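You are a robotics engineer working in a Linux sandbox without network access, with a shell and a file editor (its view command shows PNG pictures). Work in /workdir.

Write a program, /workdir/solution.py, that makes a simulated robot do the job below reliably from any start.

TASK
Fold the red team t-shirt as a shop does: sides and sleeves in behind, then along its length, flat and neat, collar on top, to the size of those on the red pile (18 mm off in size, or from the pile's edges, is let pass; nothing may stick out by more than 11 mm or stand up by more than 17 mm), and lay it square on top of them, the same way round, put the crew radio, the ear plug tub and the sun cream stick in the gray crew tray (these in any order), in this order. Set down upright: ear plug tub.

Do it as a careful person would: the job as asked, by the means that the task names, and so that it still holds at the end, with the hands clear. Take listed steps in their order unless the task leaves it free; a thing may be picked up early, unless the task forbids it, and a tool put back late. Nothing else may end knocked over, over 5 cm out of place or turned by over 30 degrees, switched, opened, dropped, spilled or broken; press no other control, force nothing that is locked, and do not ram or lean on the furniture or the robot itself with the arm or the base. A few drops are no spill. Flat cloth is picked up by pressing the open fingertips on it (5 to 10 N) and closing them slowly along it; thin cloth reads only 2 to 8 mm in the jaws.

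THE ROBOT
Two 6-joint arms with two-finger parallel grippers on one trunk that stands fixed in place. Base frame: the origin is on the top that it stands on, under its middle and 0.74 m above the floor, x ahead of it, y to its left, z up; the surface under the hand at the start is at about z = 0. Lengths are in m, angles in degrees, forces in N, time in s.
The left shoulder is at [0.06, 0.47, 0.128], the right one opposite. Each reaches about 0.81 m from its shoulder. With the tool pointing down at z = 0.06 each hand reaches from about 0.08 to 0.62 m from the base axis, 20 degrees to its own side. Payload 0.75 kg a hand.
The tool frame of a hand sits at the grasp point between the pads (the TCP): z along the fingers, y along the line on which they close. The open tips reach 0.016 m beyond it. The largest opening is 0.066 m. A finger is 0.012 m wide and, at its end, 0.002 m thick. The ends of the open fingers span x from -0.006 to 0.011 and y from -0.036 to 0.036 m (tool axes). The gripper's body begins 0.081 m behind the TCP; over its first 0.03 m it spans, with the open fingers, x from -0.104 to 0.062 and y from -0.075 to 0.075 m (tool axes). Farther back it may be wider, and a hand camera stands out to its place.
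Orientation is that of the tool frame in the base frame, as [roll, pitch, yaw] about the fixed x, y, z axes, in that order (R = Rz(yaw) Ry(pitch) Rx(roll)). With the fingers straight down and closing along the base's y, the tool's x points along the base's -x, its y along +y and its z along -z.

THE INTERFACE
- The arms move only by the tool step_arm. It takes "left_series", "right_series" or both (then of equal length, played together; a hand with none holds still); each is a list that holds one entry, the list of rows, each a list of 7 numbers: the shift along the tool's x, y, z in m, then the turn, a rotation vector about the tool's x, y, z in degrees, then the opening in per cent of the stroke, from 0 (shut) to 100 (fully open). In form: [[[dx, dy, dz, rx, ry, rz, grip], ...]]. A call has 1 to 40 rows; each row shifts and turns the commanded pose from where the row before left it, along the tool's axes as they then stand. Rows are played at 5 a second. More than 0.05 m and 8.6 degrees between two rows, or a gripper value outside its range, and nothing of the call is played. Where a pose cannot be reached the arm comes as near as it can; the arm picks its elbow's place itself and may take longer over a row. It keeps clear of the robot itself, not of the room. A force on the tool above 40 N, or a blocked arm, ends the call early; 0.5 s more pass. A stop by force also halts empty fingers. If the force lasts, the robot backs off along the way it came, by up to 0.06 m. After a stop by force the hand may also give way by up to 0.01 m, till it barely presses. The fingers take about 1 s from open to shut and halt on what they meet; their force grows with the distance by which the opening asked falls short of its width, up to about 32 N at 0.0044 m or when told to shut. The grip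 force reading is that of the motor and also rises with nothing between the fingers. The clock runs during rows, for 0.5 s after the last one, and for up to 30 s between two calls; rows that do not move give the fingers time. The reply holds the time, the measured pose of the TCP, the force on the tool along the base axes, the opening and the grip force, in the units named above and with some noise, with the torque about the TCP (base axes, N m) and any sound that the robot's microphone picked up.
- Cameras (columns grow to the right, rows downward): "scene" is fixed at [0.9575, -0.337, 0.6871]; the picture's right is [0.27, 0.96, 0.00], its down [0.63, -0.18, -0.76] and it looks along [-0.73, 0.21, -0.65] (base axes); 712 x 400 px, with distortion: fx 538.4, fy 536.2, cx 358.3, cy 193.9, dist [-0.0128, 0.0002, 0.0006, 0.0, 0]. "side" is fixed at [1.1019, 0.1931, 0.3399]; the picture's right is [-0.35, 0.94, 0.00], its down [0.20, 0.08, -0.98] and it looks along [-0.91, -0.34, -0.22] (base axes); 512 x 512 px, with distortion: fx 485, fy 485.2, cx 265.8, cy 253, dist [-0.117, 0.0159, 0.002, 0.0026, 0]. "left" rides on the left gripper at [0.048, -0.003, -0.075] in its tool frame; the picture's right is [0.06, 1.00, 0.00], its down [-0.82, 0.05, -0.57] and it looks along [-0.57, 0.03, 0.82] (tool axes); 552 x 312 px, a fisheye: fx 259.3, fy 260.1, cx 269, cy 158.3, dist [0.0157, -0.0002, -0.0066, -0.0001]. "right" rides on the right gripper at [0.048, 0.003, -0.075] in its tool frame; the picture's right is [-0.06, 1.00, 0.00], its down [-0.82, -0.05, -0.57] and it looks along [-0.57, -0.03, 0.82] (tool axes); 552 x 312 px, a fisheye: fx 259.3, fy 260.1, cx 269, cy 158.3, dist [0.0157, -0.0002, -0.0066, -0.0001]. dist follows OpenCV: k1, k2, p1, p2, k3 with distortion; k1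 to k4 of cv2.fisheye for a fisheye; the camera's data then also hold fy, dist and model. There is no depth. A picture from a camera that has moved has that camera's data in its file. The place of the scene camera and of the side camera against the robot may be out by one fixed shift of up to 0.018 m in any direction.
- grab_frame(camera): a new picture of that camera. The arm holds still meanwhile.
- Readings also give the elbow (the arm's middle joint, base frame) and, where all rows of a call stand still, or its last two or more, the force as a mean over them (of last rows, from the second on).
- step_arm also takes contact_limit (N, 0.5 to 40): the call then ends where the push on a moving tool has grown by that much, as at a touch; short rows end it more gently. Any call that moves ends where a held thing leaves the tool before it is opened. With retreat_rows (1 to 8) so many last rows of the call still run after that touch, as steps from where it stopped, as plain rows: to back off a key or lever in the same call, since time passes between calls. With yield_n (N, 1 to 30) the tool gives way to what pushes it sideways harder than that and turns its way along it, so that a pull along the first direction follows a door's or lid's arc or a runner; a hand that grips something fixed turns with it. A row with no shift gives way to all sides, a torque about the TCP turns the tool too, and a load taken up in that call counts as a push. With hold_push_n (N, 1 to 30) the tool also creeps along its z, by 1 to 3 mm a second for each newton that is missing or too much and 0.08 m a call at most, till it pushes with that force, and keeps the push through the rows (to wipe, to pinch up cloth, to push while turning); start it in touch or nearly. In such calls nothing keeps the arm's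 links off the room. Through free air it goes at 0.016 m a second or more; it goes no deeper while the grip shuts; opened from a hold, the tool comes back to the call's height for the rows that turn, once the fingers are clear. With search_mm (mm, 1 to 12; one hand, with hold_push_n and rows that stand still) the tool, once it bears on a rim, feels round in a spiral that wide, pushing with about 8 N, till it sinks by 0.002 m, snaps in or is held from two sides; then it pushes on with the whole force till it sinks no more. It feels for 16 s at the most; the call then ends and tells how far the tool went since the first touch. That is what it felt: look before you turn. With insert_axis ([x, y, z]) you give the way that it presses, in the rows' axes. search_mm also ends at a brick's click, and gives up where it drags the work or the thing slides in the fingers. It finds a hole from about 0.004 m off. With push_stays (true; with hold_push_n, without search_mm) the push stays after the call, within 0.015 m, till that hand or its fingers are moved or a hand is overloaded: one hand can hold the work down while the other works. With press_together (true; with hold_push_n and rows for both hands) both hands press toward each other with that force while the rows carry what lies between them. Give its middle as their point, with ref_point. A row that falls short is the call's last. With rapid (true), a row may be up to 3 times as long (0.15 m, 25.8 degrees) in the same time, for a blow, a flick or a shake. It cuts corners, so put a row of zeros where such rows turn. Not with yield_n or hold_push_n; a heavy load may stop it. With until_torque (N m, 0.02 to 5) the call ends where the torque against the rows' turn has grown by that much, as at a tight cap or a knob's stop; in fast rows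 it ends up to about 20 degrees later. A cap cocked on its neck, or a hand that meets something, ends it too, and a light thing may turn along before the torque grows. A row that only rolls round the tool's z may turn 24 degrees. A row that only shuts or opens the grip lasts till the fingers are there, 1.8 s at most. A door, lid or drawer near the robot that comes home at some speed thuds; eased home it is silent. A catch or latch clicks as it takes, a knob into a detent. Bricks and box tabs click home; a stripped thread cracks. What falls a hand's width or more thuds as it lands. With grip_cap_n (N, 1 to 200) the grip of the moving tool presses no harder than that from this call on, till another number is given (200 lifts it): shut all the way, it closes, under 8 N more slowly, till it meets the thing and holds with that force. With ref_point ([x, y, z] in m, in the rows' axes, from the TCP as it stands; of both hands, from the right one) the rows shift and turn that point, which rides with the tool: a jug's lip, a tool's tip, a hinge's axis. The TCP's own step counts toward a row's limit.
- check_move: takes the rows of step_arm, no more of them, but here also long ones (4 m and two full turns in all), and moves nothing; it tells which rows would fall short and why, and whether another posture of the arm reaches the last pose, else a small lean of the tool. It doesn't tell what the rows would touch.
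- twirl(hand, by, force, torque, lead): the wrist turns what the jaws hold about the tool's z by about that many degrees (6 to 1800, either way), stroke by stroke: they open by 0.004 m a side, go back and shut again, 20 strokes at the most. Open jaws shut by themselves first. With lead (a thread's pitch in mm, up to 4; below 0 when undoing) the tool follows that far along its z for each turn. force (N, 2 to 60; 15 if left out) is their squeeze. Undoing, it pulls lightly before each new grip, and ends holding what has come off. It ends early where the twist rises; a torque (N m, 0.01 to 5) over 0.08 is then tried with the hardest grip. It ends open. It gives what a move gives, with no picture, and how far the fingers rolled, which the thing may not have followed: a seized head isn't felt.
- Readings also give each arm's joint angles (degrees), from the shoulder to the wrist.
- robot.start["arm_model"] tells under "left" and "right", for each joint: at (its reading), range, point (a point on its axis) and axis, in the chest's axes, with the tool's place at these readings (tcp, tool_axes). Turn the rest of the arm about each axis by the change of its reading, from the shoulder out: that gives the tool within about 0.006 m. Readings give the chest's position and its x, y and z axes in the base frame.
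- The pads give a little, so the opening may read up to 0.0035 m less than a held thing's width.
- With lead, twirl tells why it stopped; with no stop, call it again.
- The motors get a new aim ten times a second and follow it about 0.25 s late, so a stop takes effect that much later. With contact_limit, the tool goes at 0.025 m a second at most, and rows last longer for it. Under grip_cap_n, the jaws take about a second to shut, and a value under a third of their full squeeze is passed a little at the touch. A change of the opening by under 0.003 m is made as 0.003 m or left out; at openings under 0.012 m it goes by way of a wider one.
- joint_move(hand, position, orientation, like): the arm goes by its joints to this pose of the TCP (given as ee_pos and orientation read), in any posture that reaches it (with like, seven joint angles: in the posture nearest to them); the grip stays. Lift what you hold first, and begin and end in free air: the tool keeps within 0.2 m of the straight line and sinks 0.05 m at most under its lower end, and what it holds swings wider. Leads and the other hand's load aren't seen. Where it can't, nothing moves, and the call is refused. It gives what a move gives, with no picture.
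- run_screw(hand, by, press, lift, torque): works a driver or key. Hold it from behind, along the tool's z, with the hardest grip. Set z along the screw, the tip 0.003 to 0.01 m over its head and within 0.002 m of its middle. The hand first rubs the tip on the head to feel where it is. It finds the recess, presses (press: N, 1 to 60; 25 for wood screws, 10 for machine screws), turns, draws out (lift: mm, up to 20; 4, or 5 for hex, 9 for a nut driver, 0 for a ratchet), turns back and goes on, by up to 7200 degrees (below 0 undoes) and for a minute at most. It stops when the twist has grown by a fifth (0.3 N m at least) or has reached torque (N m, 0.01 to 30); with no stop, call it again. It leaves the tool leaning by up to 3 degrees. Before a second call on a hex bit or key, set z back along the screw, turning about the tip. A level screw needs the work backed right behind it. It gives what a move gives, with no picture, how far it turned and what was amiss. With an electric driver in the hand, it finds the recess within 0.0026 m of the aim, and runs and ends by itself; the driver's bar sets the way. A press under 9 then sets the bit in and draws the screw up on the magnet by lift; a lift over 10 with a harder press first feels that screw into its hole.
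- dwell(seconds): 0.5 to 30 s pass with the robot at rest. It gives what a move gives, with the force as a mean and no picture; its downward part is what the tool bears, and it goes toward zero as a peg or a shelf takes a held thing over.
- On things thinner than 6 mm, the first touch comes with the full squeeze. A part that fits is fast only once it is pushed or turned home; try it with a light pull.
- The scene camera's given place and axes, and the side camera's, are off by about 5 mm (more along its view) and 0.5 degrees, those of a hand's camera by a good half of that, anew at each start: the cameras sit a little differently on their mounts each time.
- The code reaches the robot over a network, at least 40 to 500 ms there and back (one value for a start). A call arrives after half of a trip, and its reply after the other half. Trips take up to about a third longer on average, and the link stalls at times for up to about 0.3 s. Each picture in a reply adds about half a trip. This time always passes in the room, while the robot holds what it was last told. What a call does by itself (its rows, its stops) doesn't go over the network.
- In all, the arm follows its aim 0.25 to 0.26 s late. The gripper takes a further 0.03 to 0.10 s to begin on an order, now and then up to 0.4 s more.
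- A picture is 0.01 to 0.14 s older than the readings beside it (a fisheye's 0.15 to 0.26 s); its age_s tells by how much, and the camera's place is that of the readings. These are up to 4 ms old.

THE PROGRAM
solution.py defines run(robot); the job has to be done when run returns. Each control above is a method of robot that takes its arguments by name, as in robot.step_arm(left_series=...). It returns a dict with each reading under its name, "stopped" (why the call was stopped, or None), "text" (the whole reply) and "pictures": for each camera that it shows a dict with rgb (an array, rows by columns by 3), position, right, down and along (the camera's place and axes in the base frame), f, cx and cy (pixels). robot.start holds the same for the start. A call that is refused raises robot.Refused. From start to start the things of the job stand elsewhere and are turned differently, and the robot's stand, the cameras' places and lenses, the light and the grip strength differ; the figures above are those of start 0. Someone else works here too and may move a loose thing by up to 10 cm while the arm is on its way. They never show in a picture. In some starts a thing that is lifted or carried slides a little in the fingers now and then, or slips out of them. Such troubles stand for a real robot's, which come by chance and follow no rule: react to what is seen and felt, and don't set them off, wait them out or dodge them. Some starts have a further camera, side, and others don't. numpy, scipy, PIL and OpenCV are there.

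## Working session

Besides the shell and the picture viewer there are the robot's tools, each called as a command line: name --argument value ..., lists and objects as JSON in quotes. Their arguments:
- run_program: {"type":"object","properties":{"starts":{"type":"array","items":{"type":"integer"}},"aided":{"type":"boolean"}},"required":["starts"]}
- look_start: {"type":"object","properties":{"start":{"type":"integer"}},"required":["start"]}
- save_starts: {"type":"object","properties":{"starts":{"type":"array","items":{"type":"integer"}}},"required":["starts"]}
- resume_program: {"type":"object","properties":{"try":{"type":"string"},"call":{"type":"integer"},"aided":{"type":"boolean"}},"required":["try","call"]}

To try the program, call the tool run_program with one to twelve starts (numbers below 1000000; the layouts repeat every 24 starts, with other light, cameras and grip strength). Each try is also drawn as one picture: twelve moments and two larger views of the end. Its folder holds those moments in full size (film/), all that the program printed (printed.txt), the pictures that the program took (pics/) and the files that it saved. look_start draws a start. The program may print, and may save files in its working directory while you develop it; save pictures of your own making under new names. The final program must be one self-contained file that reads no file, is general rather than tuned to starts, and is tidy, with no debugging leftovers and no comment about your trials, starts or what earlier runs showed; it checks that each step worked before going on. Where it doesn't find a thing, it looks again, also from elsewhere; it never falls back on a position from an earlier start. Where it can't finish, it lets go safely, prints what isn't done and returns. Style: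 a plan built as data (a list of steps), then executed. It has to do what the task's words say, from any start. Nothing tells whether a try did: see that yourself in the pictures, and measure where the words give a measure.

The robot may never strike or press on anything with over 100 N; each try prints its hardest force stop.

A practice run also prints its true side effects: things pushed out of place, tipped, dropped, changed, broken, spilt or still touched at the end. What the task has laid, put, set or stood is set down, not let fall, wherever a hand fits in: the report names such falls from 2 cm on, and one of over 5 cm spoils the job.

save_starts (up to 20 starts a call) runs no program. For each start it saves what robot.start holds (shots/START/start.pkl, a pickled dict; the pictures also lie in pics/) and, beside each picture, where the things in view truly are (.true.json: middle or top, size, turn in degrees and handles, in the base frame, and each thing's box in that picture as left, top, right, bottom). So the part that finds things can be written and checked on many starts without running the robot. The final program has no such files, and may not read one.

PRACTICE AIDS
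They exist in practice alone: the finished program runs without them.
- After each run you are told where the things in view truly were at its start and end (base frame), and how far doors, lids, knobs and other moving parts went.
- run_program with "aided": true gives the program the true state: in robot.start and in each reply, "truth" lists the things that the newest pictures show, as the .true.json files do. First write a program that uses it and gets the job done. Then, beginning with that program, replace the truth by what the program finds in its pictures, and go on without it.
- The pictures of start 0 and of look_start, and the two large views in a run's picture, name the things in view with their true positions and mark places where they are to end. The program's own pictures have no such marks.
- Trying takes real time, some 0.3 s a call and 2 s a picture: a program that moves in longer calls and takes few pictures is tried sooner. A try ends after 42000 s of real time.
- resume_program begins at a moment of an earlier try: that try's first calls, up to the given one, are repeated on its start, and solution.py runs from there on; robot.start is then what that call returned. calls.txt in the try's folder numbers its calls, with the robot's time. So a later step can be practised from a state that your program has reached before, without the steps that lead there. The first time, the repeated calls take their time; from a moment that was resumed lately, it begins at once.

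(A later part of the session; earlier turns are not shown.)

```bash
cd /workdir && cat src/00_head.py src/10_geometry.py src/20_arm.py
```

```text
"""Fold the team t-shirt, lay it on the pile and put the crew's things in the tray."""
import re
from collections import namedtuple
from dataclasses import astuple, dataclass, field, replace
from itertools import takewhile

import cv2
import numpy as np
from scipy import ndimage, optimize
from scipy.spatial.transform import Rotation

HANDS = ("left", "right")
UP = np.array([0.0, 0.0, 1.0])


class Failed(Exception):
    """A step did not work."""


class Moved(Failed):
    """A thing has been moved since it was last seen, so the step has to begin again."""


# ---------------------------------------------------------------- geometry

def turn(vector):
    """Rotation matrix of a rotation vector in degrees."""
    return cv2.Rodrigues(np.radians(np.asarray(vector, float)))[0]


def turn_of(matrix):
    """Rotation vector in degrees of a rotation matrix."""
    return Rotation.from_matrix(matrix).as_rotvec(degrees=True)


def heading(yaw):
    """Level unit vector that points yaw degrees to the left of straight ahead."""
    return np.array([np.cos(np.radians(yaw)), np.sin(np.radians(yaw)), 0.0])


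def unit(vector):
    return vector / (np.linalg.norm(vector, axis=-1, keepdims=True) + 1e-12)


def tool_axes(yaw=0.0, lean=0.0, roll=0.0):
    """Fingers down and the camera facing yaw; the tips lean ahead of it and roll to its left."""
    return turn(UP * yaw) @ turn([roll, 0, 0]) @ turn([0, -lean, 0]) @ np.diag([-1.0, 1.0, -1.0])


@dataclass
class Frame:
    """A place and a direction on the table: u runs along yaw, v to its left."""
    x: float
    y: float
    yaw: float

    def at(self, u, v, z=0.0):
        return np.array([self.x, self.y, z]) + u * heading(self.yaw) + v * heading(self.yaw + 90)

    def shifted(self, u, v=0.0):
        return Frame(*self.at(u, v)[:2], self.yaw)

    def to_table(self, points):
        return np.asarray(points) @ turn(UP * self.yaw)[:2, :2].T + [self.x, self.y]

    def to_own(self, points):
        return (np.asarray(points)[..., :2] - [self.x, self.y]) @ turn(UP * self.yaw)[:2, :2]


def off_by(frame, goal, along, aside, turned):
    """The squares of how far a frame is from a goal, each in units of what may pass."""
    return ((np.r_[goal.to_own(frame.at(0, 0)), frame.yaw - goal.yaw] / [along, aside, turned]) ** 2).sum()


def side_distances(points, polygon):
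    """The distance from each point to each side of a polygon."""
    sides = np.roll(polygon, -1, 0) - polygon
    offsets = points[:, None] - polygon[None]
    along = np.clip((offsets * sides).sum(-1) / ((sides ** 2).sum(-1) + 1e-12), 0, 1)
    return np.linalg.norm(offsets - along[..., None] * sides, axis=-1)


def points_along(polygon, count=100):
    """Evenly spaced points round a polygon."""
    closed = np.vstack([polygon, polygon[:1]])
    way = np.r_[0, np.cumsum(np.linalg.norm(np.diff(closed, axis=0), axis=1))]
    return np.stack([np.interp(np.arange(count) * way[-1] / count, way, column) for column in closed.T], 1)


def robust_fit(residuals_for, start, spread, scales):
    """Gauss-Newton fit with a Cauchy loss, held to start by a prior of the given spread.

    residuals_for(x) pairs up the data at x and returns the residual function for these pairs.
    """
    x, spread = np.array(start, float), np.asarray(spread, float)
    for scale in scales:
        residuals = residuals_for(x)
        r = residuals(x)
        jacobian = np.stack([(residuals(x + step) - r) * 1e3 for step in np.diag(spread * 1e-3)], 1)
        weighted = jacobian.T / (1 + (r / scale) ** 2) / max(scale, 1.0) ** 2
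        x -= spread * np.linalg.solve(weighted @ jacobian + np.eye(len(x)), weighted @ r + (x - start) / spread)
    return x, residuals_for(x)(x)


# ---------------------------------------------------------------- arms

UPPER_ARM, ELBOW_OFFSET, FOREARM, HAND = 0.306, 11.31, 0.300, 0.200
TIP = 0.016                     # fingertips beyond the TCP
STROKE = 0.066
WRIST_REACH = 0.594             # from the shoulder, short of a stretched arm
BASE_CLEARANCE = 0.18           # of the gripper's body from the shoulder's axis
ROW_TIME, ROW_SHIFT, ROW_TURN, ROWS_PER_CALL = 0.2, 0.049, 8.4, 40
TRAVEL = 0.22                   # speed through free air

# Where a hand is to be: the point between the fingertips, the tool's axes, the opening.
Pose = namedtuple("Pose", "tip axes opening", defaults=(None, None, None))
Stop = namedtuple("Stop", "reason rows_left")


class Arm:
    """One arm: its kinematics, the errors of its readings, and the sag and friction of its joints."""

    # Joint offsets (degrees), shift of the base, shift and turn of the camera on its mount.
    ERROR_SPREAD = np.array([0.7, 0.4, 0.5, 2, 2, 4, 0.005, 0.002, 0.002, 0.002, 0.002, 0.002, 0.3, 0.3, 0.3])

    def __init__(self, name):
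        self.name = name
        self.side = 1 if name == "left" else -1
        self.shoulder = np.array([0.06, 0.47 * self.side, 0.128])
        self.rest_pose = Pose(np.array([0.24, 0.36 * self.side, 0.24]), tool_axes(), STROKE)
        self.errors = np.zeros(len(self.ERROR_SPREAD))
        self.aim = None             # the TCP pose that the robot was last told
        self.aim_guessed = True
        self.pose = None            # the true pose that this aim is meant to give
        self.trend = np.zeros(6)    # the way in which each joint last moved, -1 to 1

    def forward(self, q):
        """TCP and tool axes for joint angles in degrees."""
        waist = turn(UP * q[0])
        forearm = waist @ turn([0, q[1] + q[2], 0])
        axes = forearm @ turn(UP * q[3]) @ turn([0, q[4], 0]) @ turn(UP * q[5])
        upper = waist @ turn([0, q[1] + ELBOW_OFFSET, 0])
        return self.shoulder + UPPER_ARM * upper[:, 2] + FOREARM * forearm[:, 2] + HAND * axes[:, 2], axes

    def inverse(self, tcp, axes):
        wrist = tcp - HAND * axes[:, 2] - self.shoulder
        bend = np.arccos(np.clip((wrist @ wrist - UPPER_ARM ** 2 - FOREARM ** 2) / (2 * UPPER_ARM * FOREARM), -1, 1))
        upper = (np.arctan2(np.hypot(*wrist[:2]), wrist[2])
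                 - np.arctan2(FOREARM * np.sin(bend), UPPER_ARM + FOREARM * np.cos(bend)))
        waist, upper, bend = np.degrees([np.arctan2(wrist[1], wrist[0]), upper, bend])
        m = (turn(UP * waist) @ turn([0, upper + bend, 0])).T @ axes
        wrist_angles = np.arctan2(m[1, 2], m[0, 2]), np.arccos(np.clip(m[2, 2], -1, 1)), np.arctan2(m[2, 1], -m[2, 0])
        return np.array([waist, upper - ELBOW_OFFSET, bend + ELBOW_OFFSET, *np.degrees(wrist_angles)])

    def read(self, reply):
        """TCP and tool axes as the motors tell them."""
        return (np.array(reply[self.name + "_ee_pos"]),
                Rotation.from_euler("xyz", reply[self.name + "_orientation"], degrees=True).as_matrix())

    def true_tcp(self, q, errors=None):
        errors = self.errors if errors is None else errors
        tcp, axes = self.forward(q + errors[:6])
        return tcp + errors[6:9], axes

    def true_pose(self, reply):
        tcp, axes = self.true_tcp(self.inverse(*self.read(reply)))
        return Pose(tcp + TIP * axes[:, 2], axes, reply[self.name + "_width"])

    def joints_for(self, pose):
        return self.inverse(pose.tip - TIP * pose.axes[:, 2] - self.errors[6:9], pose.axes) - self.errors[:6]

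    def stretch(self, tip, axes):
        return np.linalg.norm(tip - (TIP + HAND) * axes[:, 2] - self.errors[6:9] - self.shoulder)

    def reaches(self, pose):
        """Whether a pose near the table is within the arm's stretch and clear of its base."""
        body = pose.tip - 0.1 * pose.axes[:, 2] - self.shoulder
        return self.stretch(pose.tip, pose.axes) < WRIST_REACH and np.hypot(*body[:2]) > BASE_CLEARANCE

    def within_reach(self, pose):
        """The pose, tilted about the fingertips just as far as it takes to reach it."""
        axes, outward = pose.axes, unit(pose.tip - self.shoulder)
        for _ in range(360):
            if self.stretch(pose.tip, axes) <= WRIST_REACH:
                return pose._replace(axes=axes)
            axes = turn(0.25 * unit(np.cross(axes[:, 2], outward))) @ axes
        raise Failed(f"the {self.name} hand cannot reach {np.round(pose.tip, 2)}")

    def lean_to_reach(self, tip, yaw):
        """The least lean with which the fingertips get to tip, or else come nearest."""
        return min(range(46), key=lambda lean: max(self.stretch(tip, tool_axes(yaw, lean)), WRIST_REACH - 0.008))

    def aim_for(self, q):
        """The TCP pose to command so that the joints come to rest at q despite sag and friction."""
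        upper, forearm = np.sin(np.radians([q[1] + ELBOW_OFFSET, q[1] + q[2]]))
        direction = self.forward(q)[1][:, 2]
        ahead, aside = direction @ heading(q[0]), direction @ heading(q[0] + 90)
        sag = np.array([0, 0.16 + 0.8 * upper + 0.63 * forearm + 0.18 * ahead, 0.28 * forearm + 0.2 * ahead,
                        -0.45 * aside * forearm, 0, 0])
        friction = np.array([0.07, 0.12 + 0.5 * abs(sag[1]), 0.28 + 0.3 * abs(sag[2]), 0.13, 0.18, 0.14])
        return self.forward(q - sag + friction * self.trend)

    def row_to(self, pose):
        """The step_arm row that leads to pose; the arm's state is carried on to it."""
        q = self.joints_for(pose)
        self.trend = np.clip(self.trend + (q - self.joints_for(self.pose)) / 0.1, -1, 1)
        tcp, axes = self.aim_for(q)
        shift, rotation = self.aim[1].T @ (tcp - self.aim[0]), turn_of(self.aim[1].T @ axes)
        shift *= min(1.0, ROW_SHIFT / (np.linalg.norm(shift) + 1e-12))
        rotation *= min(1.0, ROW_TURN / (np.linalg.norm(rotation) + 1e-12))
        self.aim, self.pose = (self.aim[0] + self.aim[1] @ shift, self.aim[1] @ turn(rotation)), pose
        return [float(value) for value in (*shift, *rotation, np.clip(100 * pose.opening / STROKE, 0, 100))]


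def between(a, b, share):
    return Pose(a.tip + share * (b.tip - a.tip), a.axes @ turn(share * turn_of(a.axes.T @ b.axes)), b.opening)


class Rig:
    """The robot, moved by true fingertip poses in the base frame."""

    def __init__(self, robot):
        self.robot = robot
        self.reply = robot.start
        self.arms = {name: Arm(name) for name in HANDS}
        self.scene_errors = np.zeros(6)
        for arm in self.arms.values():
            self.resume_from_reading(arm)

    def resume_from_reading(self, arm):
        opening = arm.pose.opening if arm.pose else self.width(arm.name)
        arm.trend, arm.pose = np.zeros(6), arm.true_pose(self.reply)._replace(opening=opening)
        arm.aim, arm.aim_guessed = arm.aim_for(arm.inverse(*arm.read(self.reply))), True

    def where(self, hand):
        return self.arms[hand].true_pose(self.reply)

    def width(self, hand):
        return self.reply[hand + "_width"]

    def jump(self, hand, pose):
        """Go through free air by the joints, which also makes the commanded pose known exactly."""
        arm = self.arms[hand]
        joints = arm.joints_for(pose)
        tcp, axes = arm.forward(joints)
        angles = Rotation.from_matrix(axes).as_euler("xyz", degrees=True)
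        try:
            self.reply = self.robot.joint_move(hand=hand, position=tcp.tolist(), orientation=angles.tolist(),
                                               like=np.insert(joints, 2, 0).tolist())
        except self.robot.Refused:
            return self.move({hand: [pose._replace(opening=None)]}, speed=TRAVEL)
        arm.aim, arm.aim_guessed, arm.trend = (tcp, axes), False, np.zeros(6)
        arm.pose = pose._replace(opening=arm.pose.opening)
        if self.reply["stopped"]:
            self.resume_from_reading(arm)
            raise Failed(f"the {hand} arm was stopped: {self.reply['stopped']}")

    def route(self, ways, speed=0.15, turn_speed=35.0, rest=0, start=None):
        """One pose a row for each hand, straight from way point to way point, the hands in step.

        What a way point leaves out stays as it was.
        """
        rows = {hand: [start[hand][-1] if start else self.arms[hand].pose] for hand in ways}
        for points in zip(*ways.values()):
            legs = {hand: (rows[hand][-1], Pose(*(old if new is None else new
                                                  for old, new in zip(rows[hand][-1], point))))
                    for hand, point in zip(ways, points)}
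            seconds = max(max(np.linalg.norm(b.tip - a.tip) / speed,
                              np.linalg.norm(turn_of(a.axes.T @ b.axes)) / turn_speed) for a, b in legs.values())
            count = max(1, int(np.ceil(seconds / ROW_TIME - 0.01)))
            for hand, (a, b) in legs.items():
                rows[hand] += [between(a, b, (i + 1) / count) for i in range(count)]
        return {hand: (start[hand] if start else []) + poses[1:] + poses[-1:] * rest for hand, poses in rows.items()}

    def play(self, rows, **options):
        """Play one pose a row. Returns the Stop if the robot ends early."""
        rows = {hand: [self.arms[hand].within_reach(pose) for pose in poses] for hand, poses in rows.items()}
        for first in range(0, len(next(iter(rows.values()))), ROWS_PER_CALL):
            series = {hand + "_series": [[self.arms[hand].row_to(pose) for pose in poses[first:first + ROWS_PER_CALL]]]
                      for hand, poses in rows.items()}
            self.reply = self.robot.step_arm(**series, **options)
            reason = self.reply["stopped"] or ("out of reach" if "out of reach" in self.reply["text"] else None)
            if reason:
                for hand in rows:
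                    self.resume_from_reading(self.arms[hand])
                row = re.search(r"row (\d+)", reason)
                played = first + max(1, int(row[1]) - 1 if row else 0)
                return Stop(reason, {hand: poses[played:] for hand, poses in rows.items()})
        return None

    def run(self, rows, **options):
        stop = self.play(rows, **options)
        if stop:
            raise Failed(f"the move ended early: {stop.reason}")

    def move(self, ways, **pace):
        self.run(self.route(ways, **pace))

    def park(self, hands=HANDS):
        self.move({hand: [self.arms[hand].rest_pose] for hand in hands}, speed=TRAVEL)
        for hand in hands:
            if self.arms[hand].aim_guessed:
                self.jump(hand, self.arms[hand].rest_pose)

    def look(self, camera):
        picture = self.robot.grab_frame(camera=camera)["pictures"][camera]
        return View(self, camera, picture)
```

```bash
cd /workdir && cat src/30_vision.py src/40_calibrate.py
```

```text
# ---------------------------------------------------------------- pictures

Colour = namedtuple("Colour", "hue hue_spread saturation value dark_channel contrast")
RED = Colour(-3, 13, (0.36, 1), (0.15, 2), 1, 1.25)
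ORANGE = Colour(18, 7, (0.5, 1), (0.25, 2), 2, 1.7)
YELLOW = Colour(49, 10, (0.45, 1), (0.3, 2), 2, 1.3)
BLUE = Colour(225, 25, (0.33, 1), (0.16, 2), 0, 1.7)
GRAY = Colour(222, 45, (0.04, 0.25), (0.22, 0.8), 1, 1.15)


class View:
    """A picture with its camera, whose place is corrected by what is known of the errors."""

    def __init__(self, rig, camera, picture):
        self.rig, self.camera, self.picture = rig, camera, picture
        rgb = cv2.GaussianBlur(picture["rgb"].astype(np.float32), (0, 0), 0.8)
        self.rgb = rgb / np.median(rgb[rgb.min(-1) >= np.percentile(rgb.min(-1), 85)], 0)   # the table is white
        self.hsv = cv2.cvtColor(self.rgb, cv2.COLOR_RGB2HSV)
        self.given = (np.asarray(picture["position"], float),
                      np.column_stack([picture["right"], picture["down"], picture["along"]]))
        if camera in HANDS:
            arm = rig.arms[camera]
            tcp, axes = arm.read(rig.reply)
            self.joints = arm.inverse(tcp, axes)
            self.given = axes.T @ (self.given[0] - tcp), axes.T @ self.given[1]
        self.focal = np.array([picture["f"], picture.get("fy", picture["f"])])
        self.centre = np.array([picture["cx"], picture["cy"]])
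        self.lens = np.asarray(picture.get("dist", np.zeros(5)), float)
        self.fisheye = picture.get("model") == "fisheye"

    def place(self, errors=None):
        """The camera's true position and axes."""
        position, axes = self.given
        if self.camera not in HANDS:
            errors = self.rig.scene_errors if errors is None else errors
            return position + errors[:3], axes @ turn(errors[3:])
        arm = self.rig.arms[self.camera]
        errors = arm.errors if errors is None else errors
        tcp, tool = arm.true_tcp(self.joints, errors)
        return tcp + tool @ (position + errors[9:12]), tool @ turn(errors[12:15]) @ axes

    def rays(self, pixels):
        """Unit rays through pixels, in the camera's axes."""
        flat = (np.asarray(pixels, float).reshape(-1, 2) - self.centre) / self.focal
        if not len(flat):
            return np.zeros((0, 3))
        if not self.fisheye:
            flat = cv2.undistortPoints(flat[:, None], np.eye(3), self.lens)[:, 0]
            return unit(np.c_[flat, np.ones(len(flat))])
        angle = radius = np.linalg.norm(flat, axis=1)
        for _ in range(6):
            angle = radius / np.polyval([*self.lens[3::-1], 1], angle ** 2)
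        return np.c_[unit(flat) * np.sin(angle)[:, None], np.cos(angle)]

    def pixels(self, points):
        """Pixels of points in the base frame; far outside the picture for those behind the camera."""
        position, axes = self.place()
        own = (np.asarray(points, float) - position) @ axes
        angle = np.arctan2(np.linalg.norm(own[..., :2], axis=-1), own[..., 2])[..., None]
        if self.fisheye:
            flat = unit(own[..., :2]) * angle * np.polyval([*self.lens[3::-1], 1], angle ** 2)
        else:
            k1, k2, p1, p2, k3 = self.lens
            a, b = np.moveaxis(own[..., :2] / np.maximum(own[..., 2:], 1e-3), -1, 0)
            r2 = a * a + b * b
            gain = np.polyval([k3, k2, k1, 1], r2)
            flat = np.stack([a * gain + 2 * p1 * a * b + p2 * (r2 + 2 * a * a),
                             b * gain + 2 * p2 * a * b + p1 * (r2 + 2 * b * b)], -1)
        return np.where(angle < (1.3 if self.fisheye else 0.85), flat * self.focal + self.centre, -1e4)

    def on_level(self, rays, z, errors=None):
        """Where rays meet the level z."""
        position, axes = self.place(errors)
        rays = rays @ axes.T
        return position[:2] + rays[:, :2] * ((z - position[2]) / np.minimum(rays[:, 2], -0.02))[:, None]

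    def sample(self, image, points):
        """Values of an image of this view at points of the base frame; 0 outside it."""
        pixels = self.pixels(points).astype(np.float32)
        return cv2.remap(image.astype(np.float32), pixels[..., 0], pixels[..., 1], cv2.INTER_LINEAR)

    def pale(self):
        return (self.hsv[..., 1] < 0.2) & (self.hsv[..., 2] > 0.45)

    def mask(self, colour):
        """Where the picture has this colour, with what the colour encloses."""
        hue, saturation, value = np.moveaxis(self.hsv, -1, 0)
        inside = np.abs((hue - colour.hue + 180) % 360 - 180) < colour.hue_spread
        for level, (low, high) in ((saturation, colour.saturation), (value, colour.value)):
            inside &= (low <= level) & (level <= high)
        return ndimage.binary_fill_holes(ndimage.binary_opening(inside))

    def edge(self, colour):
        """Pixels, to a fraction, where a colour ends against something paler, and their outward ways."""
        mask = self.mask(colour)
        contours = cv2.findContours(mask.astype(np.uint8), cv2.RETR_EXTERNAL, cv2.CHAIN_APPROX_NONE)[0]
        pixels = np.vstack([np.zeros((0, 2), int)] + [c[:, 0] for c in contours if len(c) > 30])
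        slope = np.gradient(cv2.GaussianBlur(mask.astype(np.float32), (0, 0), 2.0))
        outward = -unit(np.stack(slope[::-1], -1)[pixels[:, 1], pixels[:, 0]])
        steps = np.arange(-5, 6.01, 0.25)
        across = pixels[:, None] + steps[:, None] * outward[:, None]
        light = ndimage.map_coordinates(self.rgb[..., colour.dark_channel], [across[..., 1], across[..., 0]], order=1)
        inside, outside = light[:, :8], light[:, -10:]
        clear = ((outside.mean(1) > np.maximum(0.33, colour.contrast * inside.mean(1))) & (inside.min(1) > 0)
                 & (outside.min(1) > 0.8 * outside.mean(1)))
        rise = np.gradient(light, axis=1)
        rise = np.maximum(rise - 0.5 * rise.max(1, keepdims=True), 0)
        return (pixels + outward * ((rise * steps).sum(1) / (rise.sum(1) + 1e-9))[:, None])[clear], outward[clear]


def look_from(rig, poses):
    """Bring the hands to these poses and take a picture with each."""
    rig.move({hand: [pose] for hand, pose in poses.items()}, speed=TRAVEL, rest=2)
    return [rig.look(hand) for hand in poses]


# ---------------------------------------------------------------- outlines
# An outline has one row for each corner, clockwise as seen from above:
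# its place, and the lowest and highest level at which the thing is that wide.

Fit = namedtuple("Fit", "values misfit seen")


def prism(corners, low, high):
    return np.c_[corners, np.broadcast_to([low, high], (len(corners), 2))]


def placed(outline, frame):
    return np.c_[frame.to_table(outline[:, :2]), outline[:, 2:]]


def match_outline(views, colour, outline, yaws, taken=()):
    """The rough place of a large thing and how well it matches there, 1 at best.

    It is not sought inside the outlines that other things have taken.
    """
    step, corner, half = 0.005, np.array([-0.5, -1.2]), 110
    x, y = np.meshgrid(corner[0] + step * np.arange(360), corner[1] + step * np.arange(480), indexing="ij")
    grid = np.stack([x, y, np.full_like(x, outline[:, 3].mean())], -1)
    evidence = np.clip(sum(view.sample(np.where(view.mask(colour), 1, -1 * view.pale()), grid) for view in views), -1, 1)

    def filled(image, cells, value):
        return cv2.fillPoly(image, [np.round(cells[:, ::-1]).astype(np.int32)], value)

    for other in taken:
        filled(evidence, (other[:, :2] - corner) / step, -1)
    matches = []
    for yaw in yaws:
        inside = filled(np.zeros((2 * half, 2 * half), np.float32), placed(outline, Frame(0, 0, yaw))[:, :2] / step + half, 1)
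        template = 2 * inside - cv2.dilate(inside, np.ones((9, 9), np.uint8))
        scores = cv2.matchTemplate(evidence, template, cv2.TM_CCORR) / np.abs(template).sum()
        cell = np.array(np.unravel_index(scores.argmax(), scores.shape))
        matches.append((Frame(*(corner + step * (cell + half)), yaw), scores.max()))
    return max(matches, key=lambda match: match[1])


def fit_outline(views, colour, outline_for, start, spread):
    """Fit the values of outline_for to where the colour ends in the views.

    Also gives the median misfit in mm and the share of the outline that is seen where it should be.
    """
    level, edges = outline_for(start)[:, 2:].mean(), []
    for view in views:
        pixels, outward = view.edge(colour)
        rays = view.rays(pixels)
        points = view.on_level(rays, level)
        outward = unit(view.on_level(view.rays(pixels + outward), level) - points)
        keep = rays @ view.place()[1][2] < -0.5
        edges.append((view, rays[keep], points[keep], outward[keep]))

    def normals(outline):
        return unit(np.roll(outline, -1, 0) - outline)[:, 1::-1] * [-1, 1]

    def pairs_at(values):
        outline = outline_for(values)
        levels = np.minimum(outline, np.roll(outline, -1, 0))[:, 2:]
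        sides, crossings = [], []
        for view, rays, points, outward in edges:
            distances = side_distances(points, outline[:, :2]) + (outward @ normals(outline[:, :2]).T < 0.7)
            keep, side = distances.min(1) < 0.035, distances.argmin(1)
            sides.append(side[keep])
            crossings.append(np.stack([view.on_level(rays[keep], z) for z in levels[side[keep]].T], 1))
        return np.concatenate(sides), np.concatenate(crossings)

    def residuals_for(values):
        side, crossings = pairs_at(values)

        def residuals(values):
            corners = outline_for(values)[:, :2]
            return 1000 * ((crossings - corners[side, None]) * normals(corners)[side, None]).sum(-1).min(1)
        return residuals

    values, misfit = robust_fit(residuals_for, start, spread, [20, 20, 14, 10, 7, 5, 4, 3, 2, 2, 1.5, 1.5])
    close = pairs_at(values)[1][np.abs(misfit) < 4].reshape(-1, 2)
    if len(close) < 20:
        return Fit(values, np.inf, 0.0)
    gaps = np.linalg.norm(points_along(outline_for(values)[:, :2])[:, None] - close, axis=-1).min(1)
    return Fit(values, np.median(np.abs(misfit)), np.mean(gaps < 0.006))


def fit_place(views, colour, outline, guess):
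    """Fit a rigid outline. The fit's values are its frame."""
    fit = fit_outline(views, colour, lambda values: placed(outline, Frame(*values)), astuple(guess), [0.03, 0.03, 20])
    return fit._replace(values=Frame(*fit.values))


# ---------------------------------------------------------------- the shirt as it lies

# One half of the shirt's pattern: u from the collar's tips to the hem, v across.
HALF_PATTERN = np.array([(0.0175, 0), (0.0155, 0.0241), (0.0088, 0.0469), (0, 0.0573), (0.0125, 0.0705),
                         (0.0503, 0.1688), (0.1198, 0.2854), (0.2239, 0.2199), (0.2067, 0.182), (0.5036, 0.182)])
SHIRT_LENGTH, BODY_HALF_WIDTH = HALF_PATTERN[-1]
SLEEVE_HALF_WIDTH = HALF_PATTERN[:, 1].max()
SHOULDER_U = 0.025
CLOTH_Z = 0.003
FOLD_HEIGHT = 0.016


@dataclass
class Shirt:
    """The shirt on a level, with its frame between the collar's tips.

    edges holds for each side that is folded in (1 left, -1 right) how far its fold lies
    from the frame's axis at the shoulder, half way down and at the far end.
    """
    frame: Frame
    length: float = SHIRT_LENGTH
    edges: dict = field(default_factory=dict)
    skew: float = 0.0
    level: float = 0.0

    def stations(self):
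        return np.linspace(SHOULDER_U, self.length, 3)

    def edge(self, side, u):
        return np.interp(u, self.stations(), self.edges[side])

    def own_outline(self):
        doubled = self.length < 0.75 * SHIRT_LENGTH
        halves = []
        for side in (1, -1):
            half = prism(HALF_PATTERN, CLOTH_Z, CLOTH_Z)
            if side in self.edges:
                top = FOLD_HEIGHT * (2 if doubled else 1) - 0.006
                half = np.vstack([half[:5], prism(np.c_[self.stations(), self.edges[side]], 0.006, top)])
            half[-1, 0] = self.length + side * self.skew
            halves.append(half * [1, side, 1, 1] + [0, 0, self.level, self.level])
        return np.vstack([halves[0], halves[1][:0:-1]])

    def outline(self):
        return placed(self.own_outline(), self.frame)

    def values(self):
        return np.concatenate([astuple(self.frame), [self.length, self.skew], *self.edges.values()])

    def with_values(self, values):
        return replace(self, frame=Frame(*values[:3]), length=values[3], skew=values[4],
                       edges=dict(zip(self.edges, values[5:].reshape(-1, 3))))

    def centred(self):
        """The same shirt with its axis midway between two side folds."""
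        if len(self.edges) < 2:
            return self
        line = np.polyfit(self.stations(), (self.edges[1] - self.edges[-1]) / 2, 1)
        frame = Frame(*self.frame.at(0, line[1])[:2], self.frame.yaw + np.degrees(line[0]))
        edges = {side: edge - side * np.polyval(line, self.stations()) for side, edge in self.edges.items()}
        return replace(self, frame=frame, edges=edges, skew=self.skew + line[0] * self.edges[1][-1])


def fit_shirt(views, guess):
    """Fit the place and the folds of a shirt. The fit's values are that shirt."""
    spread = [0.02, 0.02, 4, 0.02, 0.004] + [0.008] * 3 * len(guess.edges)
    fit = fit_outline(views, RED, lambda values: guess.with_values(values).outline(), guess.values(), spread)
    return fit._replace(values=guess.with_values(fit.values).centred())


def find_shirt(job, expected):
    """Look at the shirt from both sides, and from elsewhere if need be, and note how it lies."""
    rig, views = job.rig, []
    for shift, height, yaw in ((0, 0.22, 90), (-0.08, 0.26, 50), (0.06, 0.18, 100)):
        poses = {}
        for hand, arm in rig.arms.items():
            v = 0.06 + (expected.edges[arm.side][1] if arm.side in expected.edges else BODY_HALF_WIDTH)
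            poses[hand] = Pose(expected.frame.at(expected.length / 2 + shift, arm.side * v, height),
                               tool_axes(expected.frame.yaw - arm.side * yaw, 8), STROKE)
        views += look_from(rig, poses)
        fit = fit_shirt(views, expected)
        if fit.seen < 0.6:
            yaws = expected.frame.yaw + np.arange(-20, 21, 4)
            frame, _ = match_outline(views, RED, expected.own_outline(), yaws, [placed(PILE_OUTLINE, job.pile)])
            fit = fit_shirt(views, replace(expected, frame=frame))
        if fit.seen >= 0.6:
            job.shirt = fit.values
            return job.shirt
    raise Failed("the shirt does not have the outline that it should have")


# ---------------------------------------------------------------- calibration on the open shirt

# Looks for the left hand, mirrored for the right: u, v, height, yaw, lean, roll.
SEARCH_LOOKS = [(0.20, 0.18, 0.24, -20, -10, 0), (0.34, 0.24, 0.26, -60, -5, 0), (0.20, 0.36, 0.28, 0, -10, 0)]
CALIBRATION_LOOKS = [(0.10, 0.14, 0.22, 0, -15, 0), (0.16, 0.20, 0.13, 35, 0, 0), (0.05, 0.06, 0.08, 0, 0, 0),
                     (0.16, 0.16, 0.12, -40, 0, 22), (0.26, 0.20, 0.17, -85, 0, 0), (0.36, 0.22, 0.10, -110, 10, 0),
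                     (0.38, 0.16, 0.09, -20, 15, -20), (0.30, 0.14, 0.18, 10, 5, 0)]


def look_with_each_hand(rig, frame, looks):
    views = []
    for hand, arm in rig.arms.items():
        for u, v, z, yaw, lean, roll in looks:
            axes = tool_axes(frame.yaw + yaw * arm.side, lean, roll * arm.side)
            views += look_from(rig, {hand: Pose(frame.at(u, v * arm.side, z), axes, STROKE)})
        rig.park([hand])
    return views


def calibrate(rig, views, rough):
    """Fit the open shirt's frame and the errors of both arms and the scene camera to the shirt's outline."""
    count, pattern = len(Arm.ERROR_SPREAD), Shirt(rough).own_outline()[:, :2]
    share = {"left": slice(3, 3 + count), "right": slice(3 + count, 3 + 2 * count), "scene": slice(3 + 2 * count, None)}
    edges = [(view, view.rays(view.edge(RED)[0][::4])) for view in views]

    def residuals_for(x):
        pairs = []
        for view, rays in edges:
            errors = x[share[view.camera]]
            distances = side_distances(Frame(*x[:3]).to_own(view.on_level(rays, CLOTH_Z, errors)), pattern)
            keep = (distances.min(1) < 0.04) & (rays @ view.place(errors)[1][2] < -0.35)
            pairs.append((view, rays[keep], distances.argmin(1)[keep]))

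        def residuals(x):
            corners = np.c_[Frame(*x[:3]).to_table(pattern), np.full(len(pattern), CLOTH_Z)]
            out = []
            for view, rays, side in pairs:
                position, axes = view.place(x[share[view.camera]])
                planes = unit(np.cross(corners - position, np.roll(corners, -1, 0) - position)) @ axes
                out.append((rays * planes[side]).sum(1) * view.focal[0])
            return np.concatenate(out)
        return residuals

    spread = np.r_[0.05, 0.05, 5, Arm.ERROR_SPREAD, Arm.ERROR_SPREAD, [0.012] * 3, [0.5] * 3]
    start = np.r_[astuple(rough), np.zeros(len(spread) - 3)]
    x, misfit = robust_fit(residuals_for, start, spread, [16, 16, 12, 8, 8, 6, 4, 4, 3, 2, 2, 1.5, 1, 1, 0.7, 0.7, 0.7])
    if len(misfit) < 400 or np.median(np.abs(misfit)) > 0.5:
        return None
    rig.scene_errors = x[share["scene"]]
    for arm in rig.arms.values():
        joints = arm.joints_for(arm.pose)
        arm.errors = x[share[arm.name]]
        tcp, axes = arm.true_tcp(joints)
        arm.pose = Pose(tcp + TIP * axes[:, 2], axes, arm.pose.opening)
    return Frame(*x[:3])


def find_open_shirt(job):
    rig, base = job.rig, Frame(0, 0, 0)
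    for hand, arm in rig.arms.items():
        rig.jump(hand, arm.rest_pose)
    for look in SEARCH_LOOKS:
        views = [rig.look("scene")] + look_with_each_hand(rig, base, [look])
        rough, score = match_outline(views, RED, Shirt(base).own_outline(), range(-30, 31, 3))
        frame = score > 0.5 and calibrate(rig, views + look_with_each_hand(rig, rough, CALIBRATION_LOOKS), rough)
        if frame:
            job.shirt = Shirt(frame)
            return
    raise Failed("no open shirt is to be seen")
```

```bash
cd /workdir && cat src/50_fold.py src/60_pile.py
```

```text
# ---------------------------------------------------------------- folding

FOLDED_LENGTH = 0.256
FOLD_LINE = np.array([0.100, 0.096])            # from the shirt's axis, at the shoulder and at the hem
FOLDED_EDGE = np.array([0.102, 0.099, 0.099])   # where that side then ends: at the shoulder, half way, at the hem
COLLAR_X = 0.07                 # as near as the hands can work beside the trunk
AXIS_Y = {-1: -0.016, 1: 0.03}  # after each side fold, so that both hands reach the next grips
LAYING_DRAG = np.array([0.025, 0.045])          # keeps the body taut, off the flap, while that is laid
CREEP = 0.016                   # how far a fold ends beyond the fingertips that laid it
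UNROLLING = 0.33                # the share of a drag by which the other side's fold rolls open
CLOTH_IN_JAWS = 0.002


def in_turn(points):
    """Way points that name both hands' poses, as one way for each hand."""
    return {hand: [point[hand] for point in points] for hand in points[0]}


def closing(pose):
    """Rows that shut the fingers slowly. The hand stirs a little, so that no row waits for the fingers."""
    rows = [pose._replace(opening=opening) for opening in np.arange(pose.opening - 0.007, 0.0125, -0.007)]
    return rows + [rows[-1]._replace(opening=0, tip=rows[-1].tip + 0.0002 * (-1) ** i * UP) for i in range(4)]


def work_cloth(rig, rows):
    """Play rows, and tell whether these hands then have cloth.

    One layer that escapes the jaws stops the robot; it goes on as long as they hold more.
    """
    while True:
        stop = rig.play(rows)
        held = all(rig.width(hand) >= CLOTH_IN_JAWS for hand in rows)
        if stop and "left the tool" not in stop.reason:
            raise Failed(f"the move ended early: {stop.reason}")
        if not stop or not held:
            return held
        rows = stop.rows_left


def carry(rig, way, **pace):
    if not work_cloth(rig, rig.route(in_turn(way), **pace)):
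        raise Failed("the shirt has slipped out of the fingers")


def check_unmoved(job, views):
    """Look for the shirt anew if these views have it elsewhere than it was."""
    before = job.shirt
    frame, _ = match_outline(views + [job.rig.look("scene")], RED, before.own_outline(), [before.frame.yaw],
                             [placed(PILE_OUTLINE, job.pile)])
    if np.abs(before.frame.to_own(frame.at(0, 0))).max() > 0.018:
        if np.abs(find_shirt(job, replace(before, frame=frame)).outline() - before.outline()).max() > 0.018:
            raise Moved("the shirt keeps being moved")
        job.shirt = before


def pinch(job, grips, opening):
    """Press the open fingertips on the cloth and close them slowly along it, harder if that brings up nothing."""
    rig = job.rig
    check_unmoved(job, look_from(rig, {hand: Pose(grip.tip + 0.10 * UP, grip.axes, STROKE) for hand, grip in grips.items()}))
    for depth in (0.006, 0.010, 0.015):
        rig.move({hand: [Pose(grip.tip + 0.022 * UP, grip.axes, opening)] for hand, grip in grips.items()}, speed=0.2, rest=1)
        rows = rig.route({hand: [Pose(grip.tip - depth * UP, grip.axes)] for hand, grip in grips.items()}, speed=0.05, rest=1)
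        rows = {hand: poses + closing(poses[-1]) for hand, poses in rows.items()}
        rows = rig.route({hand: [Pose(grip.tip + 0.008 * UP)] for hand, grip in grips.items()}, speed=0.05, rest=1, start=rows)
        if work_cloth(rig, rows):
            return
        grips = {hand: grip for hand, grip in grips.items() if rig.width(hand) < CLOTH_IN_JAWS}
    raise Failed("the cloth does not come up between the fingers")


def leave_fold(rig, outward):
    """Let go of a fold that has been laid down, away from the cloth."""
    rig.move({hand: [Pose(arm.pose.tip + away * outward + rise * UP, None, opening)
                     for away, rise, opening in ((0.004, 0, 0.019), (0.012, 0, 0.026), (0.022, 0.006, None),
                                                 (0.03, 0.03, None), (0.025, 0.12, None))]
              for hand, arm in rig.arms.items()}, speed=0.12)
    rig.park()


def draw_near(job):
    """Slide the open shirt toward the robot under the fingertips, to leave room for the pile beyond it."""
    rig = job.rig
    for _ in range(3):
        frame = job.shirt.frame
        goal = Frame(min(frame.x, COLLAR_X), np.clip(frame.y, 0, 0.1), np.clip(frame.yaw, -2, 2))
        if np.all(np.abs(np.subtract(astuple(frame), astuple(goal))) < [0.015, 0.012, 3]):
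            return
        way = [{hand: Pose(place.at(0.12, 0.12 * arm.side, z), tool_axes(place.yaw), STROKE) for hand, arm in rig.arms.items()}
               for place, z in ((frame, 0.1), (frame, 0.02), (frame, -0.003), (goal, -0.003), (goal, 0.02), (goal, 0.1))]
        rig.move(in_turn(way[:2]), speed=TRAVEL)
        rig.move(in_turn(way[2:5]), speed=0.06)
        rig.move(in_turn(way[5:]), speed=TRAVEL)
        find_shirt(job, Shirt(goal))
    raise Failed("the shirt does not slide")


def fold_side(job, side):
    """Lift the fold line at shoulder and hem till side and sleeve hang, then lay the line outward over them."""
    if not job.shirt.edges:
        draw_near(job)
    rig, shirt, frame = job.rig, job.shirt, job.shirt.frame
    shoulder_u, hem_u = 0.055, SHIRT_LENGTH - 0.039
    drag = max(side * (AXIS_Y[side] - frame.y) - CREEP, *LAYING_DRAG)
    line = FOLD_LINE
    if shirt.edges:
        line = line + np.clip((FOLDED_EDGE - shirt.edges[-side])[::2], -0.008, 0.008) - UNROLLING * (drag - 0.04)
    flap = [SLEEVE_HALF_WIDTH, BODY_HALF_WIDTH] - line
    height, travel = flap + [0.012, 0.035], flap + [0.022, 0.06]
    hands = HANDS[::-side]      # at the shoulder, at the hem
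    spots = [frame.at(u, side * v, CLOTH_Z) for u, v in zip((shoulder_u, hem_u), line)]
    leans = [rig.arms[hand].lean_to_reach(spot, frame.yaw) for hand, spot in zip(hands, spots)]

    def taut(inward, z, slack, roll):
        """Both hands, with the fold line stretched between them."""
        v = side * (line - inward)
        run = np.sqrt((hem_u - shoulder_u + 0.003 - 0.6 * slack) ** 2 - (v[1] - v[0]) ** 2 - (z[1] - z[0]) ** 2)
        tilt, yaw = np.degrees(np.arctan2([z[0] - z[1], v[1] - v[0]], run)) + [0, frame.yaw]
        return {hands[0]: Pose(frame.at(hem_u + slack - run, v[0], z[0]), tool_axes(yaw, leans[0] - tilt)),
                hands[1]: Pose(frame.at(hem_u + slack, v[1], z[1]), tool_axes(yaw, leans[1] - tilt / 2, -side * roll))}

    pinch(job, {hand: Pose(spot, tool_axes(frame.yaw, lean)) for hand, spot, lean in zip(hands, spots, leans)}, 0.04)
    up = [taut((travel - LAYING_DRAG) * share ** 1.6, 0.011 + (height - 0.011) * share, 0.005 * share, 30 * share)
          for share in (0.2, 0.45, 0.72, 1)]
    down = [taut(travel * (1 - out) - LAYING_DRAG, height + (0.013 - height) * sunk, 0.005 * (1 - out), 30 * min(1, 2.4 - 2 * out))
            for out, sunk in ((0.12, 0.14), (0.4, 0.62), (0.6, 0.76), (0.8, 0.88), (1, 1))]
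    carry(rig, up, speed=0.17, rest=1)
    carry(rig, down + [taut(-drag, np.full(2, 0.013), 0, 12)], speed=0.15)
    leave_fold(rig, heading(frame.yaw + side * 90))
    find_shirt(job, replace(shirt, frame=frame.shifted(0, side * (drag + CREEP)), edges={**shirt.edges, side: FOLDED_EDGE}))


# The stroke that gathers the lower half under the upper one: the fold's way along the shirt, and its height.
GATHERING_STROKE = [(-0.025, 0.04), (-0.07, 0.09), (-0.135, 0.118), (-0.235, 0.125), (-0.14, 0.118), (-0.065, 0.08),
                    (-0.028, 0.035), (-0.017, 0.02)]


def across(rig, shirt, frame, along, z, spread=0.0):
    """Both hands on a line across the shirt, each near its side and closing along the shirt."""
    return {hand: Pose(frame.at(along, arm.side * (shirt.edge(arm.side, FOLDED_LENGTH) - 0.02 + spread), z),
                       tool_axes(frame.yaw - 90 * arm.side, 33)) for hand, arm in rig.arms.items()}


def fold_length(job):
    """Lift the shirt across its middle, draw the lower half in behind the upper one and lay the fold down again."""
    rig, shirt, frame = job.rig, job.shirt, job.shirt.frame
    pinch(job, across(rig, shirt, frame, FOLDED_LENGTH, CLOTH_Z), 0.05)
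    carry(rig, [across(rig, shirt, frame, FOLDED_LENGTH + along, z, 0.002) for along, z in GATHERING_STROKE], speed=0.17)
    leave_fold(rig, heading(frame.yaw))
    edges = {side: shirt.edge(side, np.linspace(SHOULDER_U, FOLDED_LENGTH, 3)) + 0.002 for side in shirt.edges}
    find_shirt(job, Shirt(frame.shifted(0.01), FOLDED_LENGTH - 0.01, edges))


# ---------------------------------------------------------------- the pile
# The pile stands where only the left hand reaches. It is pushed to where both do, and back afterwards.

PILE_OUTLINE = prism([(-0.111, 0.094), (-0.088, 0.104), (0.02, 0.104), (0.110, 0.093), (0.116, 0.02), (0.106, -0.096),
                      (-0.04, -0.105), (-0.090, -0.104), (-0.100, -0.089), (-0.119, -0.089)], 0.008, 0.031)
PILE_HEIGHT = 0.041
PILE_OFFSET = 0.005             # of its outline's origin beyond the middle of its top
PILE_GAP = 0.025                # left between the shirt's fold and the pile
# A face to push on: the way in which that moves the pile, how far from its middle the fingertips then are,
# and how far before it they come down.
Face = namedtuple("Face", "way depth gap")
LEFT_FACE, RIGHT_FACE = Face(-93, 0.106, 0.02), Face(95, 0.099, 0.02)
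NEAR_FACE, FAR_FACE = Face(0, 0.122, 0.02), Face(178, 0.127, 0.03)
# A push: its length, the way's bend (1/m) at its start and end, and by how many degrees the way slants to the face.
Push = namedtuple("Push", "length first last slant")
PUSH_STATIONS = 10
FETCHING_PUSH, RETURNING_PUSH = 0.12, 0.19      # the longest between two looks
TURNING_ARM = 0.011             # a push this far beside the middle bends the pile's way by 1/m
# The fingertips push as low as they can, since higher up they climb the pile's sloping sides.
PUSH_CLEARANCE = 0.002
TIP_CORNERS = np.array([-0.002, 0.0085])        # along the tool's x
PILE_LOOKS = [(0.26, 0.45, 0.28, 0), (0.28, 0.28, 0.28, -10), (0.32, 0.58, 0.26, 10)]


def look_over(rig, frame, hand="left"):
    """A picture with all of the pile in it."""
    way = frame.at(0, 0) - rig.arms[hand].shoulder
    yaw, far = np.degrees(np.arctan2(way[1], way[0])), np.clip(np.hypot(*way[:2]) - 0.36, 0, 0.25)
    tip = frame.at(0, 0, 0.28 - 0.12 * far) - (0.08 + 0.36 * far) * heading(yaw)
    return look_from(rig, {hand: Pose(tip, tool_axes(yaw, 92 * far - 15), STROKE)})


def on_pile(shirt, pile):
    """The shirt as it would lie square on the pile."""
    return replace(shirt, frame=pile.shifted(-PILE_OFFSET - shirt.length / 2), level=PILE_HEIGHT)


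def fit_pile(job, views, guess):
    """Fit the pile's frame, by the shirt's outline once that lies on top."""
    if not job.shirt.level:
        return fit_place(views, RED, PILE_OUTLINE, guess)
    fit = fit_shirt(views, on_pile(job.shirt, guess))
    return fit._replace(values=fit.values.frame.shifted(PILE_OFFSET + fit.values.length / 2))


def find_pile(job):
    """Look down on the pile where it is thought to be, or else search for it."""
    rig = job.rig
    taken = [] if job.shirt.level else [job.shirt.outline()]
    for look in [None] * bool(job.pile) + PILE_LOOKS:
        guess = job.pile
        if look:
            views = look_from(rig, {"left": Pose(np.array(look[:3]), tool_axes(look[3], -10), STROKE)})
            guess, score = match_outline(views, RED, PILE_OUTLINE, range(-45, 46, 5), taken)
            if score < 0.45:
                continue
        fit = fit_pile(job, look_over(rig, guess), guess)
        if fit.seen > 0.45:
            job.pile = fit.values
            return job.pile
    raise Failed("the pile is not to be seen")


def note_pile(job):
    job.pile_home = find_pile(job)
    job.rig.park(["left"])


def pushed_along(pile, face, push):
    """The frames through which a push on one face moves the pile."""
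    share = np.linspace(0, 1, PUSH_STATIONS + 1)
    yaws = pile.yaw + np.degrees(push.length * (push.first * share + (push.last - push.first) * share ** 2 / 2))
    way = np.radians((yaws[1:] + yaws[:-1]) / 2 + face.way + push.slant)
    x, y = np.cumsum(np.c_[[pile.x, pile.y], np.stack([np.cos(way), np.sin(way)]) * push.length / PUSH_STATIONS], 1)
    return [Frame(*values) for values in zip(x, y, yaws)]


def plan_push(pile, face, cost):
    """The push whose frames have the least cost, the shorter and straighter the better."""
    def effort(values):
        push = Push(*values)
        return cost(pushed_along(pile, face, push)) + push.length * (1 + (push.first ** 2 + push.last ** 2) / 4 + push.slant ** 2 / 25)

    starts = [(length, first, last, 1) for length in np.arange(0.02, 0.55, 0.04) for first in (-3, -1, 1, 3) for last in (-3, -1, 1, 3)]
    bounds = [(0, 0.55), (-4, 4), (-4, 4), (-7, 7)]
    return Push(*optimize.minimize(effort, min(starts, key=effort), bounds=bounds, method="L-BFGS-B").x)


def at_face(job, hand, face, pile, aside, gap=0.0):
    """The pose with both open fingertips at the foot of a face, or None if that is out of reach."""
    arm, yaw = job.rig.arms[hand], pile.yaw + face.way
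    foot = pile.at(0, 0, PUSH_CLEARANCE + job.push_lift) - (face.depth + gap) * heading(yaw) - aside * heading(yaw + 90)
    best_lean = 18 if face is LEFT_FACE and not job.shirt.level else 28
    for lean in sorted(range(8, 51, 2), key=lambda lean: abs(lean - best_lean)):
        axes = tool_axes(yaw - 180, -lean) if face is FAR_FACE else tool_axes(yaw, lean)
        pose = Pose(foot - min(TIP_CORNERS * axes[2, 0]) * UP, axes, STROKE)
        if arm.reaches(pose):
            return pose
    return None


def pushing_way(job, face, push):
    """The hand that gets farther with a push and its poses, from just before the face on. None if neither reaches."""
    frames = pushed_along(job.pile, face, push)
    best_aside = TURNING_ARM * (push.first + push.last) / 2 + face.depth * np.tan(np.radians(push.slant))
    for aside in np.clip(best_aside + np.array([0, -0.02, 0.02, -0.04, 0.04, -0.07, 0.07]), -0.05, 0.05):
        ways = {hand: list(takewhile(bool, [at_face(job, hand, face, frames[0], aside, face.gap)]
                                     + [at_face(job, hand, face, frame, aside) for frame in frames])) for hand in HANDS}
        hand = max(HANDS, key=lambda hand: len(ways[hand]))
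        if len(ways[hand]) > 3:
            return hand, ways[hand]
    return None


def push_pile(job, face, push, longest):
    """Do the first part of a push and look where the pile has got to."""
    rig, share = job.rig, min(1, longest / max(push.length, 0.001))
    push = push._replace(length=share * push.length, last=push.first + share * (push.last - push.first))
    frames, found = pushed_along(job.pile, face, push), pushing_way(job, face, push)
    if not found:
        raise Failed("no hand reaches the side of the pile")
    hand, (start, *way) = found
    if hand == "right":
        rig.park(["left"])
    rig.move({hand: [start._replace(tip=start.tip + 0.12 * UP), start._replace(tip=start.tip + 0.03 * UP)]}, speed=0.2)
    stop = rig.play(rig.route({hand: [start] + way}, speed=0.08))
    tip = rig.where(hand).tip
    caught = stop and np.linalg.norm(tip - start.tip) < face.gap + 0.03
    job.push_lift = min(job.push_lift + 0.002, 0.006) if caught else 0
    job.pile = frames[min(range(len(way)), key=lambda i: np.linalg.norm(way[i].tip - tip))]
    back = -0.02 * heading(job.pile.yaw + face.way)
    rig.move({hand: [Pose(tip + back + 0.008 * UP), Pose(tip + back + 0.12 * UP)]}, speed=0.2)
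    if hand == "right" or stop:
        rig.park([hand])
    find_pile(job)


def fetch_pile(job):
    """Push the pile round the gathered shirt till it stands in line with it, just beyond its fold."""
    shirt = job.shirt
    job.pile_home = find_pile(job)
    goal = shirt.frame.shifted(shirt.length + PILE_GAP + 0.118)
    keep_clear = points_along(shirt.outline()[:, :2], 40)

    def crowding(frames):
        room = min((np.abs(pile.to_own(keep_clear)) - [0.118, 0.105]).max(1).min() for pile in frames[2::2])
        return (max(0, 0.018 - room) / 0.003) ** 2

    def toward(goal, *passes):
        return lambda frames: off_by(frames[-1], goal, *passes) + crowding(frames)

    corner = Frame(*goal.at(0.004, 0.265)[:2], goal.yaw + 4)
    for _ in range(16):
        along, aside = goal.to_own(job.pile.at(0, 0))
        if along < 0.05 and abs(aside) < 0.008 and abs(job.pile.yaw - goal.yaw) < 4.5:
            return job.rig.park(["left"])
        if aside > 0.285:
            face, cost = LEFT_FACE, toward(corner, 0.04, 0.005, 4)
        elif aside > 0.22 and along < -0.005:
            face, cost = NEAR_FACE, toward(corner, 0.005, 0.03, 3)
        else:
            face, cost = LEFT_FACE if aside > 0 else RIGHT_FACE, toward(goal, 0.012, 0.004, 2)
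        push_pile(job, face, plan_push(job.pile, face, cost), FETCHING_PUSH)
    raise Failed("the pile does not get in line with the shirt")


# The fold's way onto the pile, one point a row: along the pile from its middle, and the height.
# It climbs steeply, so as not to shove the pile's top shirt along, and briskly, so that the side folds stay shut.
LAYING_STROKE = [(-0.152, 0.035), (-0.146, 0.058), (-0.136, 0.083), (-0.124, 0.108), (-0.108, 0.13), (-0.092, 0.15),
                 (-0.076, 0.172), (-0.062, 0.212), (-0.048, 0.252), (-0.014, 0.242), (0.01, 0.209), (0.032, 0.184),
                 (0.053, 0.158), (0.071, 0.133), (0.085, 0.11), (0.095, 0.09), (0.102, 0.075), (0.106, 0.06)]


def lay_on_pile(job):
    """Draw the fold up over the pile to its far edge. The near edge smooths out the lower half."""
    rig, pile = job.rig, job.pile
    shirt = find_shirt(job, job.shirt)
    pinch(job, across(rig, shirt, shirt.frame, shirt.length - 0.014, CLOTH_Z + 0.004), 0.04)
    carry(rig, [across(rig, shirt, pile, along, z, 0.002) for along, z in LAYING_STROKE], speed=0.245, turn_speed=42)
    leave_fold(rig, heading(pile.yaw))
    views = []
    for hand in HANDS:
        views += look_over(rig, pile, hand)
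        rig.park([hand])
    fit = fit_shirt(views, on_pile(replace(shirt, edges=dict.fromkeys(shirt.edges, FOLDED_EDGE), skew=0), pile))
    job.shirt = fit.values
    corners = pile.shifted(-PILE_OFFSET).to_own(job.shirt.outline())
    if fit.seen < 0.5 or np.abs(np.r_[corners.max(0), -corners.min(0)] - [0.122, 0.1075] * 2).max() > 0.018:
        raise Failed("the shirt does not lie square on the pile")


def return_pile(job):
    home = job.pile_home

    def cost(frames):
        return off_by(frames[-1], home, 0.008, 0.008, 4)

    for _ in range(16):
        if off_by(job.pile, home, 0.011, 0.011, 5) < 1:
            break
        beyond_reach = next((way for way in np.arange(0, 0.3, 0.01)
                             if at_face(job, "left", RIGHT_FACE, job.pile.shifted(0, way), 0, RIGHT_FACE.gap)), 0)
        if beyond_reach:
            face, push = RIGHT_FACE, Push(beyond_reach + 0.035, 0.6, 0.6, 3)
        else:
            choices = [(face, plan_push(job.pile, face, cost)) for face in (RIGHT_FACE, FAR_FACE, LEFT_FACE)]
            face, push = min((choice for choice in choices if pushing_way(job, *choice)), default=(RIGHT_FACE, Push(0, 0, 0, 0)),
                             key=lambda choice: cost(pushed_along(job.pile, *choice)))
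            if cost(pushed_along(job.pile, face, push)) > cost([job.pile]) - 0.8:
                break
        # No hand gets at the near face there, so the pile must not be pushed too far in.
        push_pile(job, face, push, max(0.025, 0.7 * push.length) if face is FAR_FACE else RETURNING_PUSH)
    job.rig.park(["left"])
    if np.hypot(job.pile.x - home.x, job.pile.y - home.y) > 0.04 or abs(job.pile.yaw - home.yaw) > 25:
        raise Failed("the pile is not back in its place")
```

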